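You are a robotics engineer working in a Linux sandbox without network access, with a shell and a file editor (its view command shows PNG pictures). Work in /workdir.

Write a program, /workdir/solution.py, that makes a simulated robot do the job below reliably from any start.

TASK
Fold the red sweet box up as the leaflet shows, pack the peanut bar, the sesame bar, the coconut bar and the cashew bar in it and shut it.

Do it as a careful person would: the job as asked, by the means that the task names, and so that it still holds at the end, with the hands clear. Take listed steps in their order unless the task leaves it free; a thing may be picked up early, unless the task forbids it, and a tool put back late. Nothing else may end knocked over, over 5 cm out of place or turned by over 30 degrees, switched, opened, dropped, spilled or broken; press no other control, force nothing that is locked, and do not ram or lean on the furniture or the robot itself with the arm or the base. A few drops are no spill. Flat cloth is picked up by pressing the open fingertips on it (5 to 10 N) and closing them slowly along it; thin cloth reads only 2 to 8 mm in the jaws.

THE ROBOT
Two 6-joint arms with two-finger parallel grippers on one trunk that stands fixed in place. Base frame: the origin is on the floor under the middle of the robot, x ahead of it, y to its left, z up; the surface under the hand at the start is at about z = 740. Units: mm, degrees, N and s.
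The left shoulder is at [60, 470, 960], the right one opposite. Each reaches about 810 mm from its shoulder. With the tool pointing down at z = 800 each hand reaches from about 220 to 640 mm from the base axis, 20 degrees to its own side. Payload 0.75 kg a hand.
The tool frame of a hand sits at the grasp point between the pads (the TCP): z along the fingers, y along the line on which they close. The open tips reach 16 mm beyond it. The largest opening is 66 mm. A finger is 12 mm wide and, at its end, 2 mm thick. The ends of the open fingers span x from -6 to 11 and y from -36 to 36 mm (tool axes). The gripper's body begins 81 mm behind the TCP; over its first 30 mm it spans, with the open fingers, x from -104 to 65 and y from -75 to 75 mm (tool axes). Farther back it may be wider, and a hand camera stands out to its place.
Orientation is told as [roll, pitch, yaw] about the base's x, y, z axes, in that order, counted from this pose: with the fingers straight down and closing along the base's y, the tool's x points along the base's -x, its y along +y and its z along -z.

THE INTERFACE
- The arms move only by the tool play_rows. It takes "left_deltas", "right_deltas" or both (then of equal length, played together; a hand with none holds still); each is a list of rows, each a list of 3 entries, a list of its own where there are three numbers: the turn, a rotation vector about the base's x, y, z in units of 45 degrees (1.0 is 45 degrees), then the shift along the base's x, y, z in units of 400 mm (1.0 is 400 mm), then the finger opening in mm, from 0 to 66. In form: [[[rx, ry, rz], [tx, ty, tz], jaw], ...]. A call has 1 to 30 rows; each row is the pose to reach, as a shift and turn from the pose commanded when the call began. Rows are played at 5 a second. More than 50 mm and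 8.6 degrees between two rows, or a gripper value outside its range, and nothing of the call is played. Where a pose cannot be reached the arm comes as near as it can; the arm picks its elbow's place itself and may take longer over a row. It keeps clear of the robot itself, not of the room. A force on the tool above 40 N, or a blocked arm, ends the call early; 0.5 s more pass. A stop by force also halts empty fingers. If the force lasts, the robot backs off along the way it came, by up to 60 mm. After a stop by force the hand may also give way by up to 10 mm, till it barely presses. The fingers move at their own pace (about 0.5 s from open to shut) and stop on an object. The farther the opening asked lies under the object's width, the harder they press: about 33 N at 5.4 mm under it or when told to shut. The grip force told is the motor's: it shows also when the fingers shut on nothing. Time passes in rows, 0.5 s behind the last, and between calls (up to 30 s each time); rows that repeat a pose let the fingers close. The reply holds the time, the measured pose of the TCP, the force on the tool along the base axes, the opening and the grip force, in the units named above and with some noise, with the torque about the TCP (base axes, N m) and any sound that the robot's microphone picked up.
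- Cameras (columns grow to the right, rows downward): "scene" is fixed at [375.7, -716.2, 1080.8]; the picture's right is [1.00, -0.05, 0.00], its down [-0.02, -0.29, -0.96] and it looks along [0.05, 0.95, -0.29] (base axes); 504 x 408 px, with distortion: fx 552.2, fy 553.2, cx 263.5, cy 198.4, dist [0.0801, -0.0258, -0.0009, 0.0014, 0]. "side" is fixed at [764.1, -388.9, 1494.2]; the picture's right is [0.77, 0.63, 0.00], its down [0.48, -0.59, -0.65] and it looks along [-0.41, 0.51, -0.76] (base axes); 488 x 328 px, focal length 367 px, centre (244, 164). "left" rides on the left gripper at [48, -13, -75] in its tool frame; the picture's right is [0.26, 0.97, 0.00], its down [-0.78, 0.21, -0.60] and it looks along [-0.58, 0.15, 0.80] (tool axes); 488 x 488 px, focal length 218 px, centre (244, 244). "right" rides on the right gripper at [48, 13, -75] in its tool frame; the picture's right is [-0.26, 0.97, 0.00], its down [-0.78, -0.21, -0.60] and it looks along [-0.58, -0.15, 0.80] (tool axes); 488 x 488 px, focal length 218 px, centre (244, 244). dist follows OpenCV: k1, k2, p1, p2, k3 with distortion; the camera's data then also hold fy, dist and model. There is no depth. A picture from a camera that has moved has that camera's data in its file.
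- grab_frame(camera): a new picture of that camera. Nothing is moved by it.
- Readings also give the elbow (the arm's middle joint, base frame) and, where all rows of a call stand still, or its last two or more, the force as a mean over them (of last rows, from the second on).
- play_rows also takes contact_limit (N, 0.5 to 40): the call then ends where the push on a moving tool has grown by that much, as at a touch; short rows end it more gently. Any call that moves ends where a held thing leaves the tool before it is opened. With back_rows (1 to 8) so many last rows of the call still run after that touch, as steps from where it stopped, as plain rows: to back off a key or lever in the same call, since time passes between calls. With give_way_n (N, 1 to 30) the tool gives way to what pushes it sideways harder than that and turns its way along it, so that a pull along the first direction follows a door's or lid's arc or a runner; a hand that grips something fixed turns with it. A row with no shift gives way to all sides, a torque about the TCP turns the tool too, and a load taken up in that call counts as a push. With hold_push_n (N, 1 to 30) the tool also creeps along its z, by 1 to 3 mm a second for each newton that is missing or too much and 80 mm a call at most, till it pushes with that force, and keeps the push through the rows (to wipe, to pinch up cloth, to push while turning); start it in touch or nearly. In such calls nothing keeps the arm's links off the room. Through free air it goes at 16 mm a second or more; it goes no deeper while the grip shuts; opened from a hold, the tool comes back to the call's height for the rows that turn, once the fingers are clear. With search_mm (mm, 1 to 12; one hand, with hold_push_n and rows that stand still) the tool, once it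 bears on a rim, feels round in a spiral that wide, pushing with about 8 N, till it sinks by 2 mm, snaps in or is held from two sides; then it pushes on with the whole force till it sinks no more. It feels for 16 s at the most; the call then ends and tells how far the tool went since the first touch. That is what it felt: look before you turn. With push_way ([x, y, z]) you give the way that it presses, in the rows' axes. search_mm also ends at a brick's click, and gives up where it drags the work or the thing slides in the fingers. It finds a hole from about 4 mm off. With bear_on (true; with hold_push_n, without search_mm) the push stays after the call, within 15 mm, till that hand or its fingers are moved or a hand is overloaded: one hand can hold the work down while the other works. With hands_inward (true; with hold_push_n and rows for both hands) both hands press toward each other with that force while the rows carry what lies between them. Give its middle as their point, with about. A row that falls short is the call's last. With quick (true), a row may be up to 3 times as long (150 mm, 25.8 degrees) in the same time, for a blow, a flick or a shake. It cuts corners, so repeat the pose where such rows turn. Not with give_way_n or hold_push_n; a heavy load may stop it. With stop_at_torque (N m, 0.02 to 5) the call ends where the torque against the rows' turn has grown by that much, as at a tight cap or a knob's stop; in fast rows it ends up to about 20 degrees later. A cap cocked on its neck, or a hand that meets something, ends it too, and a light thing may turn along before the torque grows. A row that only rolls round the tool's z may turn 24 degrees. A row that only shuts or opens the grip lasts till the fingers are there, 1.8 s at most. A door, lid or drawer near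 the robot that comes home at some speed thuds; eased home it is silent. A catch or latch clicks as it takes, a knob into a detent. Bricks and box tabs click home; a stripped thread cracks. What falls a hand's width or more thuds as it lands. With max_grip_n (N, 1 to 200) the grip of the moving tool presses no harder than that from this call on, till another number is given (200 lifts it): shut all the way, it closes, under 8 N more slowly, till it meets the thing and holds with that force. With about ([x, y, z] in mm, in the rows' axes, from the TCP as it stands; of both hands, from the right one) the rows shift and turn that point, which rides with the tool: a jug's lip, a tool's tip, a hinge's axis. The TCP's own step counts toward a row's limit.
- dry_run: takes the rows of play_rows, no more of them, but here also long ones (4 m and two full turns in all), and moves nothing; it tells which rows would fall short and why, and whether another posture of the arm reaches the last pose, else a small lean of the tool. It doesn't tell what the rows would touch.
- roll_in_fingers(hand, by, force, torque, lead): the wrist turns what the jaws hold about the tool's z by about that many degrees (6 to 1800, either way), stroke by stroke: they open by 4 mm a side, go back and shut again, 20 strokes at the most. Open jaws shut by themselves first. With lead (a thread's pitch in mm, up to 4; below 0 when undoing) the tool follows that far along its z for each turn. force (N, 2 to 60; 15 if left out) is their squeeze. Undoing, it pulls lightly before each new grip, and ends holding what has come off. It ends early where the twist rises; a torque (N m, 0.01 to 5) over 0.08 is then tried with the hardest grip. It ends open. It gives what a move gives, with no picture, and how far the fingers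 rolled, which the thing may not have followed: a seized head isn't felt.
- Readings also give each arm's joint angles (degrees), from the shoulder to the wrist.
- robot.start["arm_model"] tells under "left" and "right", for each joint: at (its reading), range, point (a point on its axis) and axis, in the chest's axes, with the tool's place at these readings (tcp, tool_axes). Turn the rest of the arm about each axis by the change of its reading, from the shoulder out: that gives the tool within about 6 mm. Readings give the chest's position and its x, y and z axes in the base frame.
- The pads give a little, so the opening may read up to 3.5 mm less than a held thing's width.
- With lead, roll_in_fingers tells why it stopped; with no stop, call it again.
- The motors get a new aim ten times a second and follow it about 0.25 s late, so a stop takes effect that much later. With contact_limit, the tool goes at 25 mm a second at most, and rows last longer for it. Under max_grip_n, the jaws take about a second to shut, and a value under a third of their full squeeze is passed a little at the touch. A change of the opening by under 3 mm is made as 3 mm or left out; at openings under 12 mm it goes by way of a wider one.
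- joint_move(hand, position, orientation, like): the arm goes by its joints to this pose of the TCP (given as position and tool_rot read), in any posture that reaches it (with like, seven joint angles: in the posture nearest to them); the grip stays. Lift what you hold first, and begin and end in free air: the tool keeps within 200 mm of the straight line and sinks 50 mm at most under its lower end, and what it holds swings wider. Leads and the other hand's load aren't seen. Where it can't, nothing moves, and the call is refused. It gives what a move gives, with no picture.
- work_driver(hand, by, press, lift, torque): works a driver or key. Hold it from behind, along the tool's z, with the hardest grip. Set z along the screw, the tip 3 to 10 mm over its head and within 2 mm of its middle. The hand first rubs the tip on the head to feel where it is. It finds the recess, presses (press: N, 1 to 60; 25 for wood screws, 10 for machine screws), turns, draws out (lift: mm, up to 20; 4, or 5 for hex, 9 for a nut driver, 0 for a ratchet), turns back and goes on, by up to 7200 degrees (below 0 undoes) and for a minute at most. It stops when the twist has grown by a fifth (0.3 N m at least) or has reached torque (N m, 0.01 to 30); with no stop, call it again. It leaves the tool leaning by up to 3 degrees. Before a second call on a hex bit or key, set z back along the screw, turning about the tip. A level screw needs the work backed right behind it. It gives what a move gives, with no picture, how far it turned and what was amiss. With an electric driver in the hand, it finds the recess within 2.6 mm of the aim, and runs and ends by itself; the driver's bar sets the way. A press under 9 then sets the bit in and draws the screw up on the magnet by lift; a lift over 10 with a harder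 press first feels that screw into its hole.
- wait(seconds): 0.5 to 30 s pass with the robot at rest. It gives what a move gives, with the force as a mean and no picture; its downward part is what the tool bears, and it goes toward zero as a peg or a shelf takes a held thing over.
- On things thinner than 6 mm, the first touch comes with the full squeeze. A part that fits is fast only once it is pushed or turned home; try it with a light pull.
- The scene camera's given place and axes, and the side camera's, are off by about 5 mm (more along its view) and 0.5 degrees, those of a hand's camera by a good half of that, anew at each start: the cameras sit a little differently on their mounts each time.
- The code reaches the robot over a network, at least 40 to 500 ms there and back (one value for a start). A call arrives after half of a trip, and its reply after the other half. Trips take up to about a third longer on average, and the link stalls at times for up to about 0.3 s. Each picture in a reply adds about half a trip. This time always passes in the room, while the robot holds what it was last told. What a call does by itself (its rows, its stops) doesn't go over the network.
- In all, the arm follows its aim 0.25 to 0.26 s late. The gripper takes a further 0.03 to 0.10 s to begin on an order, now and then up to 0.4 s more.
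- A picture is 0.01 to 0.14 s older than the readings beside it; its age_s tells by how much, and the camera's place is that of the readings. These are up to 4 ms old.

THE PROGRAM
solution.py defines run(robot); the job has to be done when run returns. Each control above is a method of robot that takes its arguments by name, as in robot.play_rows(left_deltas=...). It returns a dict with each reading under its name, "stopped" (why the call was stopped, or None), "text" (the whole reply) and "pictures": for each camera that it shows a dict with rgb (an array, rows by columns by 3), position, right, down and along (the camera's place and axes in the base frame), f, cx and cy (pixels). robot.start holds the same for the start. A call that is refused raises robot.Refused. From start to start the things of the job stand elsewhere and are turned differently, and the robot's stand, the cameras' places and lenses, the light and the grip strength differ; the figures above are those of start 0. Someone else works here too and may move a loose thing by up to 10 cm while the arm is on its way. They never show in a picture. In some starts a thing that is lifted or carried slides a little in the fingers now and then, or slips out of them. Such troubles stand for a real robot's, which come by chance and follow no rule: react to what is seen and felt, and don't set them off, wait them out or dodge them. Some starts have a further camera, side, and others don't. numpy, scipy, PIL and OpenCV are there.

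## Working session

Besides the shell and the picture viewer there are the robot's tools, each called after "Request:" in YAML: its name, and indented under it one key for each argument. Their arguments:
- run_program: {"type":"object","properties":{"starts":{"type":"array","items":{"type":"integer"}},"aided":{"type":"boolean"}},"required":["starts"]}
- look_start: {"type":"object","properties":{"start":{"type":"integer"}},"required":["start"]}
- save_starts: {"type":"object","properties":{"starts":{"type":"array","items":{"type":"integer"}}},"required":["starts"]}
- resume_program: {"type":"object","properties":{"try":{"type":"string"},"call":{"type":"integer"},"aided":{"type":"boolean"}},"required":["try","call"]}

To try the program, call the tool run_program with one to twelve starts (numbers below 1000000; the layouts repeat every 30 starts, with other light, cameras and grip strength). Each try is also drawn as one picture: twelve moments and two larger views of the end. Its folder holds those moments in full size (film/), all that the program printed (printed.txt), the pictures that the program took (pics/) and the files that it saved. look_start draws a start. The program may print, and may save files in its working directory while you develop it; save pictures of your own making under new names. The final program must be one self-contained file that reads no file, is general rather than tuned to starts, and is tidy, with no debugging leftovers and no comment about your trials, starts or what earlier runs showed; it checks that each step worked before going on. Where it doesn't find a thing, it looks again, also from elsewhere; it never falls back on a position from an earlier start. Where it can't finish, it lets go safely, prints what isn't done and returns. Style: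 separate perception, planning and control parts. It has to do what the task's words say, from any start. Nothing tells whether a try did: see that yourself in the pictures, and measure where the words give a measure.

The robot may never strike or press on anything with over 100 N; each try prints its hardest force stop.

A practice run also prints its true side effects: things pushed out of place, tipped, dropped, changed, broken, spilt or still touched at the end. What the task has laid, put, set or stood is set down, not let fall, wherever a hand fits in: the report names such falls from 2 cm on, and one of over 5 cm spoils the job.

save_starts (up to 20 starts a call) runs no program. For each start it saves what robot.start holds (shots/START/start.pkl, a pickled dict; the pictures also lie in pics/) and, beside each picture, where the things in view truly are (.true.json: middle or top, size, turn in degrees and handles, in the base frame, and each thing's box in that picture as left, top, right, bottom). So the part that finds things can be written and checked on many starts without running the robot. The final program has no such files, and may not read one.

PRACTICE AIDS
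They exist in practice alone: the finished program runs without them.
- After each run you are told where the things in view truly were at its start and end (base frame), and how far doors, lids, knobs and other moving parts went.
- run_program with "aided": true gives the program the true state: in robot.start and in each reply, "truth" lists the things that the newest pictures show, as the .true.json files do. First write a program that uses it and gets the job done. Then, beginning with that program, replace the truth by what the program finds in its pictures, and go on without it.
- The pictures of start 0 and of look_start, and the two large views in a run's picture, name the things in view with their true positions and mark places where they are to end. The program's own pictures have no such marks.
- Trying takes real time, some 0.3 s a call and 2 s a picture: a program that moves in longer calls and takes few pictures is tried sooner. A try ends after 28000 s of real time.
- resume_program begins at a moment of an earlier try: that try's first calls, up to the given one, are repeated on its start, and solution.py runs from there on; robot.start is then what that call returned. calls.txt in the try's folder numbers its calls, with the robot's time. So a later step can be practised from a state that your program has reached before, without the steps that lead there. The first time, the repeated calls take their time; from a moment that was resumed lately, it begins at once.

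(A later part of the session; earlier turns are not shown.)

```bash
cd /workdir; cat src/30_control.py src/40_planning.py
```

```text
# ======================================================================= control

class Pose:
    """A true pose of a hand: where its point (tool frame) is, its axes, its opening and its push."""

    def __init__(self, at, R, jaw=0.0, point=TIP, push=(0, 0, 0)):
        self.at, self.R, self.jaw, self.point, self.push = vec(*at), R, float(jaw), point, vec(*push)

    @property
    def tcp(self):
        return self.at - self.R @ self.point

    def but(self, **changes):
        return Pose(**{**vars(self), **changes})

    def shifted(self, shift):
        return self.but(at=self.at + shift)

    def turned(self, pivot, rotvec):
        return self.but(at=pivot + turn(rotvec) @ (self.at - pivot), R=turn(rotvec) @ self.R)

    def backed(self, distance):
        return self.but(at=self.at - distance * self.R[:, 2], push=(0, 0, 0))

    def flipped(self):
        """The same place of the fingers with the hand turned half round."""
        return self.but(R=self.R @ np.diag([-1, -1, 1]), point=self.point * vec(-1, -1, 1) + vec(2 * TIP_X, 0, 0))

    def outline(self):
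        return hand_points(self.jaw) @ self.R.T + self.tcp

    def toward(self, other, share):
        start = self.tcp + self.R @ other.point
        return Pose(start + (other.at - start) * share, turn(turn_of(other.R @ self.R.T) * share) @ self.R,
                    self.jaw + (other.jaw - self.jaw) * share, other.point,
                    self.push + (other.push - self.push) * share)


class Arm:
    """What is known of one arm: its readings, its command, and how the joints trail that command."""

    FRICTION = vec(0.17, 0.73, 0.42, 0.22, 0.27, 0.2)
    STIFFNESS = vec(70, 240, 250, 85, 250, 20) * 1000 * DEG ** 2
    WEIGHT = 9.0

    def __init__(self, hand, chain, reply):
        self.hand, self.chain = hand, chain
        self.read(reply)
        self.jaw = min(66.0, self.gap)
        self.offset, self.friction, self.lean = np.zeros(6), self.FRICTION.copy(), np.zeros(6)
        self.doubt = np.tile(np.diag([0.3, 0.05]) ** 2, (6, 1, 1))
        self.resync()

    def read(self, reply):
        hand = self.hand
        if hand + "_position" in reply:
            rough = np.array(reply[hand + "_joint angles"])[[0, 1, 3, 4, 5, 6]]
            pose = vec(*reply[hand + "_position"]), attitude(*reply[hand + "_tool_rot"])
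            self.q = self.chain.solve(*pose, rough)[0]
            self.gap, self.grip = reply[hand + "_finger_gap"], reply[hand + "_gripper_force"]
            self.force = vec(*reply[hand + "_force"])

    def aim(self, q, lead=0.0):
        """The command that holds the joints at q against the hand's weight, led by further degrees."""
        p, R = self.chain.pose(q)
        sag = self.WEIGHT * self.chain.jacobian(q, p - 100 * R[:, 2])[2] / self.STIFFNESS
        p, R = self.chain.pose(q + sag + lead)
        return p + self.offset[:3], turn(self.offset[3:]) @ R

    def give(self, point):
        """The mm by which this point of the hand yields to a newton, as a matrix."""
        J = self.chain.jacobian(self.q, point)[:3]
        return J / self.STIFFNESS @ J.T

    def resync(self):
        """The command is unknown after a call that ended early: start anew from the readings."""
        self.command = self.aim(self.q)
        self.doubt[:, 0, 0] += 0.5 ** 2
        self.goal = None

    def learn(self, wanted, travelled):
        """Correct the command's offset and the joints' friction by how far they ended from the wanted angles."""
        change = np.zeros((6, 2))
        for j in range(6):
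            self.doubt[j, 0, 0] += 0.03 ** 2 + (0.001 * min(travelled, 150)) ** 2
            h = vec(1, self.lean[j])
            gain = self.doubt[j] @ h / (h @ self.doubt[j] @ h + 0.07 ** 2)
            change[j] = gain * (wanted[j] - self.q[j])
            self.doubt[j] -= np.outer(gain, h @ self.doubt[j])
        self.offset += self.chain.jacobian(self.q) @ change[:, 0]
        self.friction = np.clip(self.friction + change[:, 1], 0.5 * self.FRICTION, 1.5 * self.FRICTION)


class Rig:
    """Moves the hands through true poses and takes pictures."""

    def __init__(self, robot):
        start = robot.start
        self.robot, self.reply = robot, start
        chains = {h: Chain(start["arm_model"][h], start["chest position"], start["chest axes"]) for h in HANDS}
        self.world = World(chains)
        self.arms = {h: Arm(h, chains[h], start) for h in HANDS}
        self.cameras = list(start["pictures"])
        self.sounds, self.stop, self.holds = [], None, {}

    def view(self, name, picture=None):
        view = View(name, picture or self.robot.grab_frame(camera=name)["pictures"][name])
        if name in HANDS:
            arm, (offset, axes) = self.arms[name], camera_mount(name)
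            R = view.told_R @ axes.T
            view.q, view.gap = arm.chain.solve(view.told_eye - R @ offset, R, arm.q)[0], arm.gap
        self.world.place(view)
        return view

    def pose(self, hand, point=TIP):
        """Where the hand truly is."""
        arm = self.arms[hand]
        p, R = self.world.tool(hand, arm.q)
        return Pose(p + R @ point, R, arm.jaw, point)

    def goal(self, hand):
        """Where the hand was last told to be."""
        return self.arms[hand].goal or self.pose(hand)

    def bulk(self, hand):
        """Points on a hand and, with a margin, around its forearm."""
        elbow, _, wrist = self.world.chains[hand].frames(self.arms[hand].q)[2][2:5]
        return np.vstack([self.goal(hand).outline(), *(p + 60 * BALL for p in np.linspace(elbow, wrist, 9))])

    def move(self, paths, step=30.0, swing=7.0, free=True, within=None, **options):
        """Take hands through their waypoints together.

        free: the hands end touching nothing; within: then mend the last pose till it is that near (mm).
        """
        paths = {h: [w] if isinstance(w, Pose) else list(w) for h, w in paths.items()}
        self.holds = {h: pose for h, pose in self.holds.items() if h not in paths}
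        self._press_again()
        done = self._play(self._interpolate(paths, step, swing), free, options)
        self.holds.update({h: w[-1] for h, w in paths.items() if done and w[-1].push.any()})
        for _ in range(3 if within and done else 0):
            off = {h: w[-1] for h, w in paths.items()
                   if np.linalg.norm(self.pose(h, w[-1].point).at - w[-1].at) > within}
            if not off or any(np.linalg.norm(self.arms[h].force) > 20 for h in off):
                break
            for hand in off:
                self.arms[hand].goal = None
            if not self._play({h: [w] for h, w in off.items()}, True, options):
                return False
        return done

    def _interpolate(self, paths, step, swing):
        now, rows = {h: self.goal(h) for h in paths}, {h: [] for h in paths}
        for k in range(max(map(len, paths.values()))):
            then = {h: w[min(k, len(w) - 1)] for h, w in paths.items()}
            n = max(max(np.linalg.norm(then[h].tcp - now[h].tcp) / step,
                        np.linalg.norm(turn_of(then[h].R @ now[h].R.T)) / swing,
                        np.linalg.norm(then[h].push - now[h].push) / 3) for h in paths)
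            n = max(1, int(np.ceil(n - 0.05)))
            for h in paths:
                rows[h] += [now[h].toward(then[h], (i + 1) / n) for i in range(n)]
            now = then
        return rows

    def _commands(self, hand, poses, free):
        """Commanded poses that lead the joints by their friction; also the last wanted readings."""
        arm, commands = self.arms[hand], []
        q = arm.q if arm.goal is None else self.world.joints(hand, arm.goal.tcp, arm.goal.R, arm.q)[0]
        anchor = q.copy()
        for pose in poses:
            q, miss = self.world.joints(hand, pose.tcp, pose.R, q)
            if miss > 3:
                raise Trouble(f"the {hand} hand cannot reach {np.round(pose.at)}")
            moved = np.abs(q - anchor) > 0.04
            arm.lean[moved], anchor[moved] = np.sign(q - anchor)[moved], q[moved]
            load = pose.push @ arm.chain.jacobian(q, pose.at)[:3] / arm.STIFFNESS
            commands.append((*arm.aim(q, load + arm.friction * arm.lean), pose.jaw))
        if free:
            commands += [commands[-1]] * 2 + [(*arm.aim(q), poses[-1].jaw)]
        return commands, q

    def _within_row_limits(self, commands):
        last, rows = {h: self.arms[h].command for h in commands}, {h: [] for h in commands}
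        for row in zip(*commands.values()):
            steps = {h: (p - last[h][0], turn_of(R @ last[h][1].T), jaw) for h, (p, R, jaw) in zip(commands, row)}
            n = 1 + int(max(max(np.linalg.norm(shift) / 48, np.linalg.norm(spin) / 8.4)
                            for shift, spin, _ in steps.values()))
            for hand, (shift, spin, jaw) in steps.items():
                p, R = last[hand][:2]
                rows[hand] += [(p + shift * k / n, turn(spin * k / n) @ R, jaw) for k in range(1, n + 1)]
                last[hand] = rows[hand][-1]
        return rows

    def _play(self, rows, free, options):
        commands, wanted, before = {}, {}, {h: self.pose(h).at for h in rows}
        for hand, poses in rows.items():
            if self.arms[hand].goal is None:
                self.arms[hand].lean[:] = 0
            commands[hand], wanted[hand] = self._commands(hand, poses, free)
        commands = self._within_row_limits(commands)
        while any(commands.values()):
            deltas = {}
            for hand, chunk in commands.items():
                arm = self.arms[hand]
                p0, R0 = arm.command
                deltas[hand + "_deltas"] = [[(turn_of(R @ R0.T) / 45).tolist(), ((p - p0) / 400).tolist(), jaw]
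                                            for p, R, jaw in chunk[:30]]
                *arm.command, arm.jaw = chunk[:30][-1]
                commands[hand] = chunk[30:]
            if not self.call(self.robot.play_rows, **deltas, **options):
                self.stop = self.reply["stopped"] or "out of reach"
                for hand in HANDS if self.reply["stopped"] else rows:
                    self.arms[hand].resync()
                return False
        for hand, poses in rows.items():
            arm = self.arms[hand]
            arm.goal = poses[-1]
            if free:
                arm.learn(wanted[hand], np.linalg.norm(self.pose(hand).at - before[hand]))
        return True

    def _press_again(self):
        """A stop slackens both arms, so a hand that was holding something has to press anew."""
        for _ in range(4):
            slack = {h: [pose] for h, pose in self.holds.items() if self.arms[h].goal is None}
            if slack:
                self._play(self._interpolate(slack, 10, 5), False, {})

    def call(self, control, **arguments):
        self.reply = control(**arguments)
        for arm in self.arms.values():
            arm.read(self.reply)
        self.sounds += [line for line in self.reply["text"].split("\n") if "sound" in line or "heard" in line]
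        return not self.reply["stopped"] and "out of reach" not in self.reply["text"]


# ====================================================================== planning

def posture(world, hand, pose):
    """Joint readings for a pose with the wrist bent the usual way, or None if it is out of reach."""
    offset = pose.tcp - 200 * pose.R[:, 2] - world.chains[hand].points[1]
    waist = -SIGN[hand] * np.arctan2(offset[1], offset[0]) / DEG
    for forearm in (0, 70, -70):
        for roll in (0, 120, -120):
            q, miss = world.joints(hand, pose.tcp, pose.R, vec(waist, 30, 85, forearm, 60, roll))
            if miss < 1 and q[4] > 5 and abs(q[3]) < 150:
                return q
    return None


def clearance(world, pose, others):
    """How near a hand in this pose comes to the table, the stand, the box and a cloud of other points."""
    points = pose.outline()
    stand = np.maximum(points[:, 0] - STAND_FRONT, points[:, 2] - STAND_TOP).min()
    return min(points[:, 2].min() - TABLE, stand, world.box.distances(points).min(),
               others.query(points, distance_upper_bound=60)[0].min() - 10)


def ease(world, hand, poses, others):
    """The least margin, in degrees or mm, that the joints and the gripper's body have along these poses."""
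    q, least, (low, high) = posture(world, hand, poses[0]), np.inf, world.chains[hand].limits
    for pose in poses:
        if q is None:
            return -np.inf
        q, miss = world.joints(hand, pose.tcp, pose.R, q)
        body = GRIPPER @ pose.R.T + pose.tcp
        least = min(least, (q - low).min() - 20 * miss, (high - q).min(), q[4] - 10, body[:, 2].min() - TABLE,
                    np.maximum(body[:, 0] - STAND_FRONT, body[:, 2] - STAND_TOP).min(),
                    others.query(body, distance_upper_bound=60)[0].min())
    return least


def apart(pose, other):
    return cKDTree(pose.outline()).query(other.outline())[0].min()


def route(world, hand, start, end, others):
    """Waypoints that keep clear of everything: up as far as needed, across by the joints, and down."""
    others, best = cKDTree(others), (-np.inf, None)
    needed = min(14, clearance(world, start, others) - 2, clearance(world, end, others) - 2)
    for height, aside in ((0, 0), (70, 0), (110, 0), (110, 90), (160, 0), (160, 120), (230, 0), (230, 150)):
        stops = [p.shifted(max(0, TABLE + height - p.at[2]) * UP) for p in (start, end)]
        if aside:
            stops.insert(1, stops[0].toward(stops[1], 0.5).shifted(vec(0, SIGN[hand] * aside, 0)))
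        joints = [posture(world, hand, p) for p in stops]
        if any(q is None for q in joints):
            continue
        if aside:
            joints[1][5] = (joints[0][5] + joints[2][5]) / 2
        way = [stops[0]]
        for a, b in zip(joints, joints[1:]):
            for q in np.linspace(a, b, 2 + int(np.max(np.abs(b - a) * vec(2, 2, 2, 1, 1, 1)) / 13))[1:]:
                p, R = world.tool(hand, q)
                way.append(Pose(p + R @ end.point, R, end.jaw, end.point))
        checked = way + [start.toward(way[0], 0.5), end.toward(way[-1], 0.5)]
        room = min(clearance(world, p, others) for p in checked)
        if room >= needed:
            return way + [end]
        if room > best[0]:
            best = room, way + [end]
    if best[0] < 0:
        raise Trouble(f"the {hand} hand finds no free way to {np.round(end.at)}")
    return best[1]


def on_panel(box, panel, u, v, w, R, **details):
    """A pose that rides on a panel; its place and axes are given as the blank lies flat."""
    return Pose(box.at(u, v, w, panel), box.axes[INDEX[panel]] @ R, **details)


def pad(side, jaw):
    """The inner corner of the fingertip on this side (+1 or -1) of the tool's y."""
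    return vec(TIP_X, side * jaw / 2, TIP_Z)


def angles(start, end, step=8.0):
    return np.linspace(start, end, 2 + int(abs(end - start) / step))[1:]


def tool_axes(y, z, like):
    """Tool axes with the fingers along z and closing along y, of the two the one nearer to like."""
    y = y * np.sign(y @ like)
    return np.column_stack([np.cross(y, z), y, z])


def scooping(box, hand, panel, edge, outward, angle, depth, force):
    """An open hand leaning outward whose lower fingertip lies under the panel, so deep past its edge."""
    box = box.folded({panel: angle})
    slope = max(angle, 45)
    R = tool_axes(unit(outward - UP), unit(-outward - UP), vec(0, 1, 0))
    at = box.at(*edge, 0, panel) - depth * (outward * cosd(slope) + UP * sind(slope))
    return Pose(at, R, 66, pad(np.sign(R[:, 1] @ outward), 66), force * box.axes[INDEX[panel]][:, 2])


def straddling(box, fixed, moving, along, slant, like):
    """A hand with a fingertip on the outer face of each of two panels, given as (panel, u, v).

    The fingers point along the crease, turned by slant towards the open side of the fold.
    """
    a, b = box.at(*fixed[1:], 0, fixed[0]), box.at(*moving[1:], 0, moving[0])
    y = unit(b - a)
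    into = np.cross(along, y)
    into *= np.sign(into @ (box.axes[INDEX[fixed[0]]][:, 2] + box.axes[INDEX[moving[0]]][:, 2]
                            + 0.05 * ((a + b) / 2 - box.pivots[INDEX[moving[0]]])))
    R = tool_axes(y, along * cosd(slant) + into * sind(slant), like)
    gap = np.linalg.norm(b - a)
    corner = vec(np.interp(slant, (0, 20, 70, 90), (10, 5, 5, 0)) * np.sign(R[:, 0] @ into), 0, 0)
    return Pose(b, R, gap, pad(np.sign(R[:, 1] @ y), gap) + corner)
```

```bash
cd /workdir; cat src/50_skills.py; cat dev/dbg.py; cat dev/fake.py
```

```text
# ======================================================================== skills

SETTLE = 7.0


class Skills:
    """Single actions of the hands on the box."""

    def __init__(self, rig):
        self.rig, self.world = rig, rig.world

    @property
    def box(self):
        return self.world.box

    def note(self, tag):
        pass

    def dwell(self, seconds=SETTLE):
        self.rig.call(self.rig.robot.wait, seconds=seconds)

    def go(self, hand, pose, back=30.0, within=1.0, via=None):
        """Through free air to a pose; the last stretch is along the fingers, or from a shift via."""
        rig, other = self.rig, OTHER[hand]
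        if other not in rig.holds and not rig.goal(other).jaw < 1 and apart(rig.goal(other), pose) < 45:
            self.rest(other)
        near = pose.backed(back) if via is None else pose.shifted(via)
        way = route(self.world, hand, rig.goal(hand), near, rig.bulk(other))
        last = near.toward(pose, max(0.0, 1 - 8 / (np.linalg.norm(near.at - pose.at) + 1e-6)))
        if not rig.move({hand: way + [last, pose]}, step=40, swing=8, within=within):
            raise Trouble(f"the {hand} hand was stopped on its way")

    def handy(self, hand, grip, *span):
        """grip(value) gives poses over a span of values; returns it with the hand the easier way round."""
        other = self.rig.goal(OTHER[hand])
        others = cKDTree(other.outline() + 1000 * UP * (not other.push.any()))
        return max(grip, lambda *values, **details: grip(*values, **details).flipped(),
                   key=lambda g: ease(self.world, hand, [g(a) for a in np.linspace(*span, 7)], others))

    def rest(self, hand):
        s = SIGN[hand]
        self.go(hand, Pose((350, s * 200, TABLE + 150), leaning(30, s * 90), 66), back=0, within=None)

    def leave(self, hand, jaw=None, back=30.0):
        """Stop pushing, open if asked, and draw back along the fingers."""
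        here = self.rig.goal(hand).but(push=(0, 0, 0))
        here = here.but(jaw=here.jaw if jaw is None else jaw)
        self.rig.move({hand: [here] * (0 if jaw is None else 3) + [here.backed(back)]}, step=15)

    def press(self, hand, u, v, toward=None, tilt=35.0, force=18.0):
        """Hold the card down on the table with the shut fingertips."""
        toward = SIGN[hand] * 90 if toward is None else toward
        touch = Pose(self.box.at(u, v, CARD + 1), leaning(tilt, toward))
        self.go(hand, touch.shifted(6 * UP), within=2)
        self.rig.move({hand: [touch, touch.but(push=-force * UP)]}, step=4, free=False)

    def unpress(self, hand, away=60 * UP):
        here = self.rig.goal(hand).but(push=(0, 0, 0))
        self.rig.move({hand: [here.shifted(shift) for shift in (4 * UP, 14 * UP, away)]}, step=20)

    def pinch(self, hand, grip, opening=26.0):
        self.go(hand, grip.but(jaw=opening), back=35)
        self.rig.move({hand: [grip] * 3}, free=False)

    def follow(self, hand, poses, step=6.0):
        for _ in range(8):
            if self.rig.move({hand: poses}, step=step, swing=5, free=False):
                return
            if "left the tool" not in self.rig.stop:
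                break
            poses = poses[-1:]
        raise Trouble(f"the {hand} hand was stopped: {self.rig.stop}")

    def drive(self, hand, poses, ways, force, most=15.0):
        """Follow poses against creases; where the hand lags along these ways, add to the force it is given."""
        rig, last, ways = self.rig, poses[-1], np.atleast_2d(ways)
        for _ in range(4):
            self.follow(hand, [p.but(push=p.push + force) for p in poses], step=4)
            lag = ways @ (last.at - rig.pose(hand, last.point).at)
            force, poses = force + 0.9 * np.linalg.solve(ways @ rig.arms[hand].give(last.at) @ ways.T, lag) @ ways, [last]
            force = force * min(1, most / (np.linalg.norm(force) + 1e-6))
            if np.linalg.norm(lag) < 2:
                break
        return force

    def break_edges(self):
        """Press the blank between its side edges and roll both sides a little way off the table."""
        def grips(reach, angle, tilt, force):
            box, poses = self.box, {}
            for hand, s in SIGN.items():
                inward = vec(0, -s * cosd(angle), -sind(angle))
                lift = vec(0, -s * sind(angle), cosd(angle)) * min(3, angle / 4) * (force > 0)
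                poses[hand] = Pose(box.at(0, s * 101.5, 0.8) - box.R @ inward * reach, box.R @ leaning(tilt, s * 90),
                                   66, pad(s, 66), box.R @ (inward * force + lift))
            return poses

        def through(*stages, **options):
            poses = [grips(*stage) for stage in stages]
            return self.rig.move({hand: [p[hand] for p in poses] for hand in HANDS}, **options)

        for hand, pose in grips(50, 0, 8, 0).items():
            self.go(hand, pose.shifted(8 * UP))
        self.look(HANDS)
        through((44, 0, 4, 0), step=3, within=0.6)
        through((41, 0, 2, 0), (41, 0, 0, 14), step=4, free=False)
        self.note("squeezed")
        through((41, 8, -4, 14), (41, 16, -7, 14), (41, 25, -10, 13), step=3, free=False)
        self.note("lifted")
        self.dwell()
        self.note("held")
        through((43, 22, -8, 0), (62, 20, 5, 0), step=6)

    def scoop(self, hand, panel, edge, outward, depths, to, force):
        """Put one fingertip under a raised edge and push the panel round its crease."""
        box = self.box
        poses = [scooping(box, hand, panel, edge, outward, a, np.interp(a, *depths), force * np.sqrt(a / to))
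                 for a in [box[panel], *angles(box[panel], to)]]
        under = poses[0].but(push=(0, 0, 0))
        under = under.shifted(-min(4, under.at[2] - TABLE - 4) * UP)
        self.go(hand, under.shifted(outward * (depths[1][0] + 6)), back=20)
        self.follow(hand, [under] + poses, step=4)
        self.note("top")
        self.dwell()
        self.note("held")
        self.rig.move({hand: [p.but(push=(0, 0, 0)) for p in poses[:len(poses) // 3:-1]]}, step=12, free=False)
        self.leave(hand, back=40)

    def double_over(self, hand, grip, start, to):
        """Fold a panel onto its neighbour between the two fingertips; grip(angle) gives the pose."""
        self.go(hand, grip(start - 20).but(push=(0, 0, 0)), back=35)
        for a in np.arange(start, to, 30):
            self.follow(hand, [grip(b) for b in angles(a, min(to, a + 30))])
            self.note(f"at {min(to, a + 30):.0f}")
        self.dwell()
        self.note("held")

    def carry(self, hand, wall, x, y, yaw):
        """Take the box by a side wall and slide it to another place on the table."""
        box, s = self.box, SIGN[wall]

        def grip(box):
            return on_panel(box, wall + " side", 0, s * 124, CARD / 2, leaning(90, s * 90))

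        self.pinch(hand, grip(box))
        start, end = box.state, box.state.copy()
        end[[0, 1, 5]] = x, y, yaw
        self.follow(hand, [grip(Box(state)).shifted(2 * UP) for state in np.linspace(start, end, 12)[1:]], step=15)
        self.leave(hand, jaw=30, back=40)
        for name, value, spread in (("x", x, 6), ("y", y, 6), ("yaw", yaw, 3)):
            self.world.expect(name, value, spread)

    def pitch(self, hand, wall, u, crease, by):
        """With the panel beyond this crease held down, tip the base up by a side wall."""
        box, s = self.box, SIGN[wall]
        grip = on_panel(box, wall + " side", u, s * 122, CARD / 2, leaning(90, s * 90))
        pivot, axis = box.pivots[INDEX[crease]], -box.hinges[INDEX[crease]]
        grip = grip.turned(grip.at, -axis * by / 2)
        self.pinch(hand, grip)
        poses = [grip.turned(pivot, axis * a).but(push=UP * 2 * a / by) for a in np.linspace(0, by, 6)]
        self.follow(hand, poses)
        self.note("tipped")
        self.dwell()
        self.unpress(OTHER[hand])
        self.follow(hand, poses[::-1])
        self.leave(hand, jaw=30, back=40)
import pickle,time,traceback
np.set_printoptions(precision=1,suppress=True,linewidth=220)
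def log(*a): open('out.txt','a').write(' '.join(f'{x:.1f}' if isinstance(x,float) else str(x) for x in a)+'\n')
SHORT={'front wall':'front','wall top':'top','inner wall':'inner','back wall':'back','lid flap':'flap','left lid wing':'left wing','right lid wing':'right wing'}
class Spy:
    """wraps robot: counts calls, keeps truth, logs odd lines"""
    def __init__(s,robot,n=0): s.r=robot; s.start=robot.start; s.Refused=robot.Refused; s.n=n; s.T={}; s.fresh=set(); s.note(robot.start); s.views=[]
    def note(s,r):
        s.fresh=set()
        for t in r.get('truth') or []:
            n=t['name'].replace('red sweet box','').strip(); n=SHORT.get(n,n) or 'box'; s.T[n]=t; s.fresh.add(n)
    def __getattr__(s,k):
        def f(**a):
            r=getattr(s.r,k)(**a); s.n+=1; s.note(r)
            ex=[l for l in r['text'].split('\n') if not l.startswith(('time_s','left_','right_','chest','left joints allow','right joints allow','taken','stops so far'))]
            if ex or r['stopped']: log('  !call',s.n,'stopped',r['stopped'],ex)
            return r
        return f
    def tr(s,only=None):
        t=' '.join(f"{''.join(w[0] for w in n.split()) if ' ' in n else n}:{s.T[n]['now']:.1f}" for n in PANELS if n in s.fresh and abs(s.T[n].get('now',0))>0.5 and (only is None or n in only))
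        if 'box' in s.fresh: b=s.T['box']; t+=f" box{np.int32(b['centre'])} y{wrap(b['yaw']+90):.0f}"+(f" TILT{b['tilt']}" if b['tilt'] else '')
        return t
def show(rig,tag='',hands=HANDS):
    s=''
    for h in hands:
        g=rig.goal(h); p=rig.pose(h,g.point); s+=f" {h[0]}{rig.world.box.local(p.at)} e{(p.at-g.at)@rig.world.box.R} f{np.int32(rig.arms[h].force@rig.world.box.R)} g{rig.arms[h].gap:.0f}"
    log(rig.robot.n,tag,s,rig.robot.tr())
def checkpoint(rig,name):
    pickle.dump((rig.robot.n,{k:v for k,v in rig.__dict__.items() if k not in('robot','reply','world','arms','holds')},rig.world.x,rig.world.cov,{h:dict(a.__dict__,chain=a.chain.__dict__,goal=a.goal and a.goal.__dict__) for h,a in rig.arms.items()}),open(name+'.ck','wb'))
    log('CHECKPOINT',name,rig.robot.n)
def restore(robot,data):
    n,d,x,cov,arms=pickle.loads(data); rig=Rig.__new__(Rig); rig.__dict__.update(d); rig.holds={}; rig.robot=Spy(robot,n); rig.reply=robot.start; rig.arms={}
    for h,a in arms.items():
        A=Arm.__new__(Arm); A.__dict__.update(a); A.chain=Chain.__new__(Chain); A.chain.__dict__.update(a['chain']); A.goal=a['goal'] and Pose(**a['goal']); rig.arms[h]=A
        if 'trail' in a:
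            A.offset=np.zeros(6); p,R=A.aim(A.q); pc,Rc=A.chain.pose(A.q+A.trail[:,0]); A.offset=np.r_[pc-p,turn_of(Rc@R.T)]; A.friction=A.trail[:,1].copy(); A.doubt=A.trail_cov; del A.trail,A.trail_cov
    rig.holds={h:a.goal for h,a in rig.arms.items() if a.goal and a.goal.push.any()}
    rig.world=World({h:a.chain for h,a in rig.arms.items()}); rig.world.x=x; rig.world.cov=cov
    return rig
_view=Rig.view
def _logged_view(rig,name,picture=None):
    v=_view(rig,name,picture); r=rig.robot
    pickle.dump(dict(name=name,pic=dict(rgb=v.rgb,position=v.told_eye,right=v.told_R[:,0],down=v.told_R[:,1],along=v.told_R[:,2],f=v.focal[0],fy=v.focal[1],cx=v.centre[0]+.5,cy=v.centre[1]+.5,dist=v.dist),q=v.q,gap=v.gap,x=rig.world.x,cov=rig.world.cov,T={n:r.T[n] for n in r.fresh},n=r.n,qs={h:(a.q,a.gap) for h,a in rig.arms.items()},chains={h:a.chain.__dict__ for h,a in rig.arms.items()}),open('views.pkl','ab'))
    return v
Rig.view=_logged_view
def calibrate(rig):
    W=rig.world; vs=[rig.view(n,p) for n,p in rig.robot.start['pictures'].items()]
    x,y,yaw=find_blank(vs)
    for n,val,sp in (('x',x,15),('y',y,15),('yaw',yaw,4)): W.expect(n,val,sp)
    W.absorb([v for v in vs if v.name not in HANDS],(10,6,3))
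    W.absorb([v for v in vs if v.name in HANDS],(24,16,10,6,3,3),fingers=True)
    c=W.box.p
    for (dx,dy,z),(r,p,y) in (((-20,150,870),(40,0,0)),((-30,130,830),(20,-15,-35)),((-20,150,800),(45,10,25))):
        rig.move({h:Pose((c[0]+dx,c[1]+s*dy,z),attitude(-s*r,p,s*y),66) for h,s in SIGN.items()})
        log('cal',W.absorb([rig.view(h) for h in HANDS],(12,8,5,3,3),fingers=True),W.box.state[:6]); show(rig)
_call=Rig.call
def _logged_call(rig,control,**a):
    ok=_call(rig,control,**a); rec={'n':rig.robot.n,'ok':ok,'stopped':rig.reply['stopped']}
    for h,A in rig.arms.items():
        if h+'_torque' in rig.reply:
            rec[h]=dict(q=A.q,cmd=A.chain.solve(*A.command,A.q)[0],w=np.r_[rig.reply[h+'_force'],rig.reply[h+'_torque']],J=A.chain.jacobian(A.q),lean=A.lean.copy(),trail=np.c_[A.offset,A.friction],moved=h+'_deltas' in a)
    pickle.dump(rec,open('states.pkl','ab')); return ok
Rig.call=_logged_call
_play=Rig._play
def _checked_play(rig,rows,free,options):
    W=rig.world; B=W.box; msg=''
    for h,ps in rows.items():
        q=rig.arms[h].q; worst={}; q4=999; o=OTHER[h]
        for k,p in enumerate(ps):
            q,miss=W.joints(h,p.tcp,p.R,q); q4=min(q4,abs(q[4])); P=p.outline()
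            if k%2 and k!=len(ps)-1: continue
            d={'stand':np.maximum(P[:,0]-STAND_FRONT,P[:,2]-STAND_TOP).min()-10,'table':P[-len(GRIPPER):,2].min()-TABLE-22,'hand':cKDTree((rows[o][k] if o in rows else rig.goal(o)).outline()).query(P,distance_upper_bound=80)[0].min()-25,'leaflet':(605+0.55*(P[:,2]-TABLE)-P[:,0]).min()-5}
            if free and k>2: d.update({n:x+1.4 for n,x in zip(PANELS,B.distances(P))})
            for n,x in d.items(): worst[n]=min(worst.get(n,1e9),x)
            worst['limit']=min(worst.get('limit',1e9),np.minimum(q-W.chains[h].limits[0],W.chains[h].limits[1]-q).min()-6)
        bad={n:round(float(x)) for n,x in worst.items() if x<0}
        if q4<15: bad['q4']=round(q4)
        if bad: msg+=f' {h} {bad}'
    if msg: log('   ? call',rig.robot.n+1,msg)
    return _play(rig,rows,free,options)
Rig._play=_checked_play
def _note(S,tag): show(S.rig,str(tag),[h for h in HANDS if not (S.rig.goal(h).push[2]<-15 and S.rig.goal(h).jaw==0)])
Skills.note=_note
def _look(S,cams=('side',),expect={}):
    rig=S.rig; W=rig.world
    for n,a in expect.items(): W.expect(n,a,1)
    if type(rig.robot.r).__name__=='Fake': return
    vs=[]; seen=set()
    for c in cams: vs.append(rig.view(c)); seen|=rig.robot.fresh
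    rig.robot.fresh=seen
    for n in PANELS:
        if n!='base' and n in seen: W.expect(n,rig.robot.T[n]['now'],0.3)
        elif n in expect: log('   not seen:',n); W.expect(n,None,6)
    for n,sp in (('x',4),('y',4),('yaw',1.5)): W.expect(n,None,sp)
    g=W.absorb(vs,(14,8,5,3,3)); log(rig.robot.n,'look',cams,g,W.box.state[[0,1,5]],rig.robot.tr())
Skills.look=_look
def snap(rig,*cams):
    if type(rig.robot.r).__name__!='Fake':
        for c in cams: rig.view(c)
"""python3 dev/fake.py experiment.py x y yaw : kinematics only"""
exec(open('/workdir/dev/util.py').read())
exec(open('/workdir/dev/dbg.py').read())
def log(*a): print(*[f'{x:.1f}' if isinstance(x,float) else x for x in a])
Arm.give=lambda *a:2*np.eye(3); Rig.call=_call; Skills.note=lambda S,t: print('  -',t,*[f"{h[0]}{np.int32(S.rig.arms[h].q)}" for h in HANDS])
Arm.learn=lambda *a:None; Arm.WEIGHT=0; Arm.FRICTION=np.zeros(6); Arm.STIFFNESS=np.ones(6)*1e9; Arm.read=lambda s,r:None; Arm.gap=66; Arm.grip=0
class Fake:
    fake=1; Refused=RuntimeError
    def __init__(s): s.start=start_views(2)[0]; s.rows=0
    def play_rows(s,**a):
        for h in HANDS:
            if h+'_deltas' in a:
                A=s.rig.arms[h]; D=a[h+'_deltas']; s.rows+=len(D); R0=turn(-45*vec(*D[-1][0]))@A.command[1]; p0=A.command[0]-400*vec(*D[-1][1]); pp,Rp=p0,R0
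                for r,t,j in D:
                    p,R=p0+400*vec(*t),turn(45*vec(*r))@R0; A.q=A.chain.solve(p,R,A.q)[0]
                    if np.linalg.norm(p-pp)>48 or np.linalg.norm(turn_of(R@Rp.T))>8.4: print('   LONG ROW')
                    pp,Rp=p,R
                A.gap=D[-1][2]
        return dict(stopped=None,text='time_s')
    def wait(s,**a): return dict(stopped=None,text='time_s')
_init=Arm.__init__
def init(s,hand,chain,reply): s.q=chain.at.copy(); s.force=np.zeros(3); _init(s,hand,chain,reply)
Arm.__init__=init
F=Fake(); rig=F.rig=Rig(Spy(F)); CK=None
for n,v in zip(('x','y','yaw'),sys.argv[2:]): rig.world.expect(n,float(v),1)
checkpoint=lambda *a:None; calibrate=lambda *a:None
exec(open(sys.argv[1]).read()); t=time.time(); experiment(rig); print('calls',rig.robot.n,'rows',F.rows,'cpu %.0f'%(time.time()-t))
```

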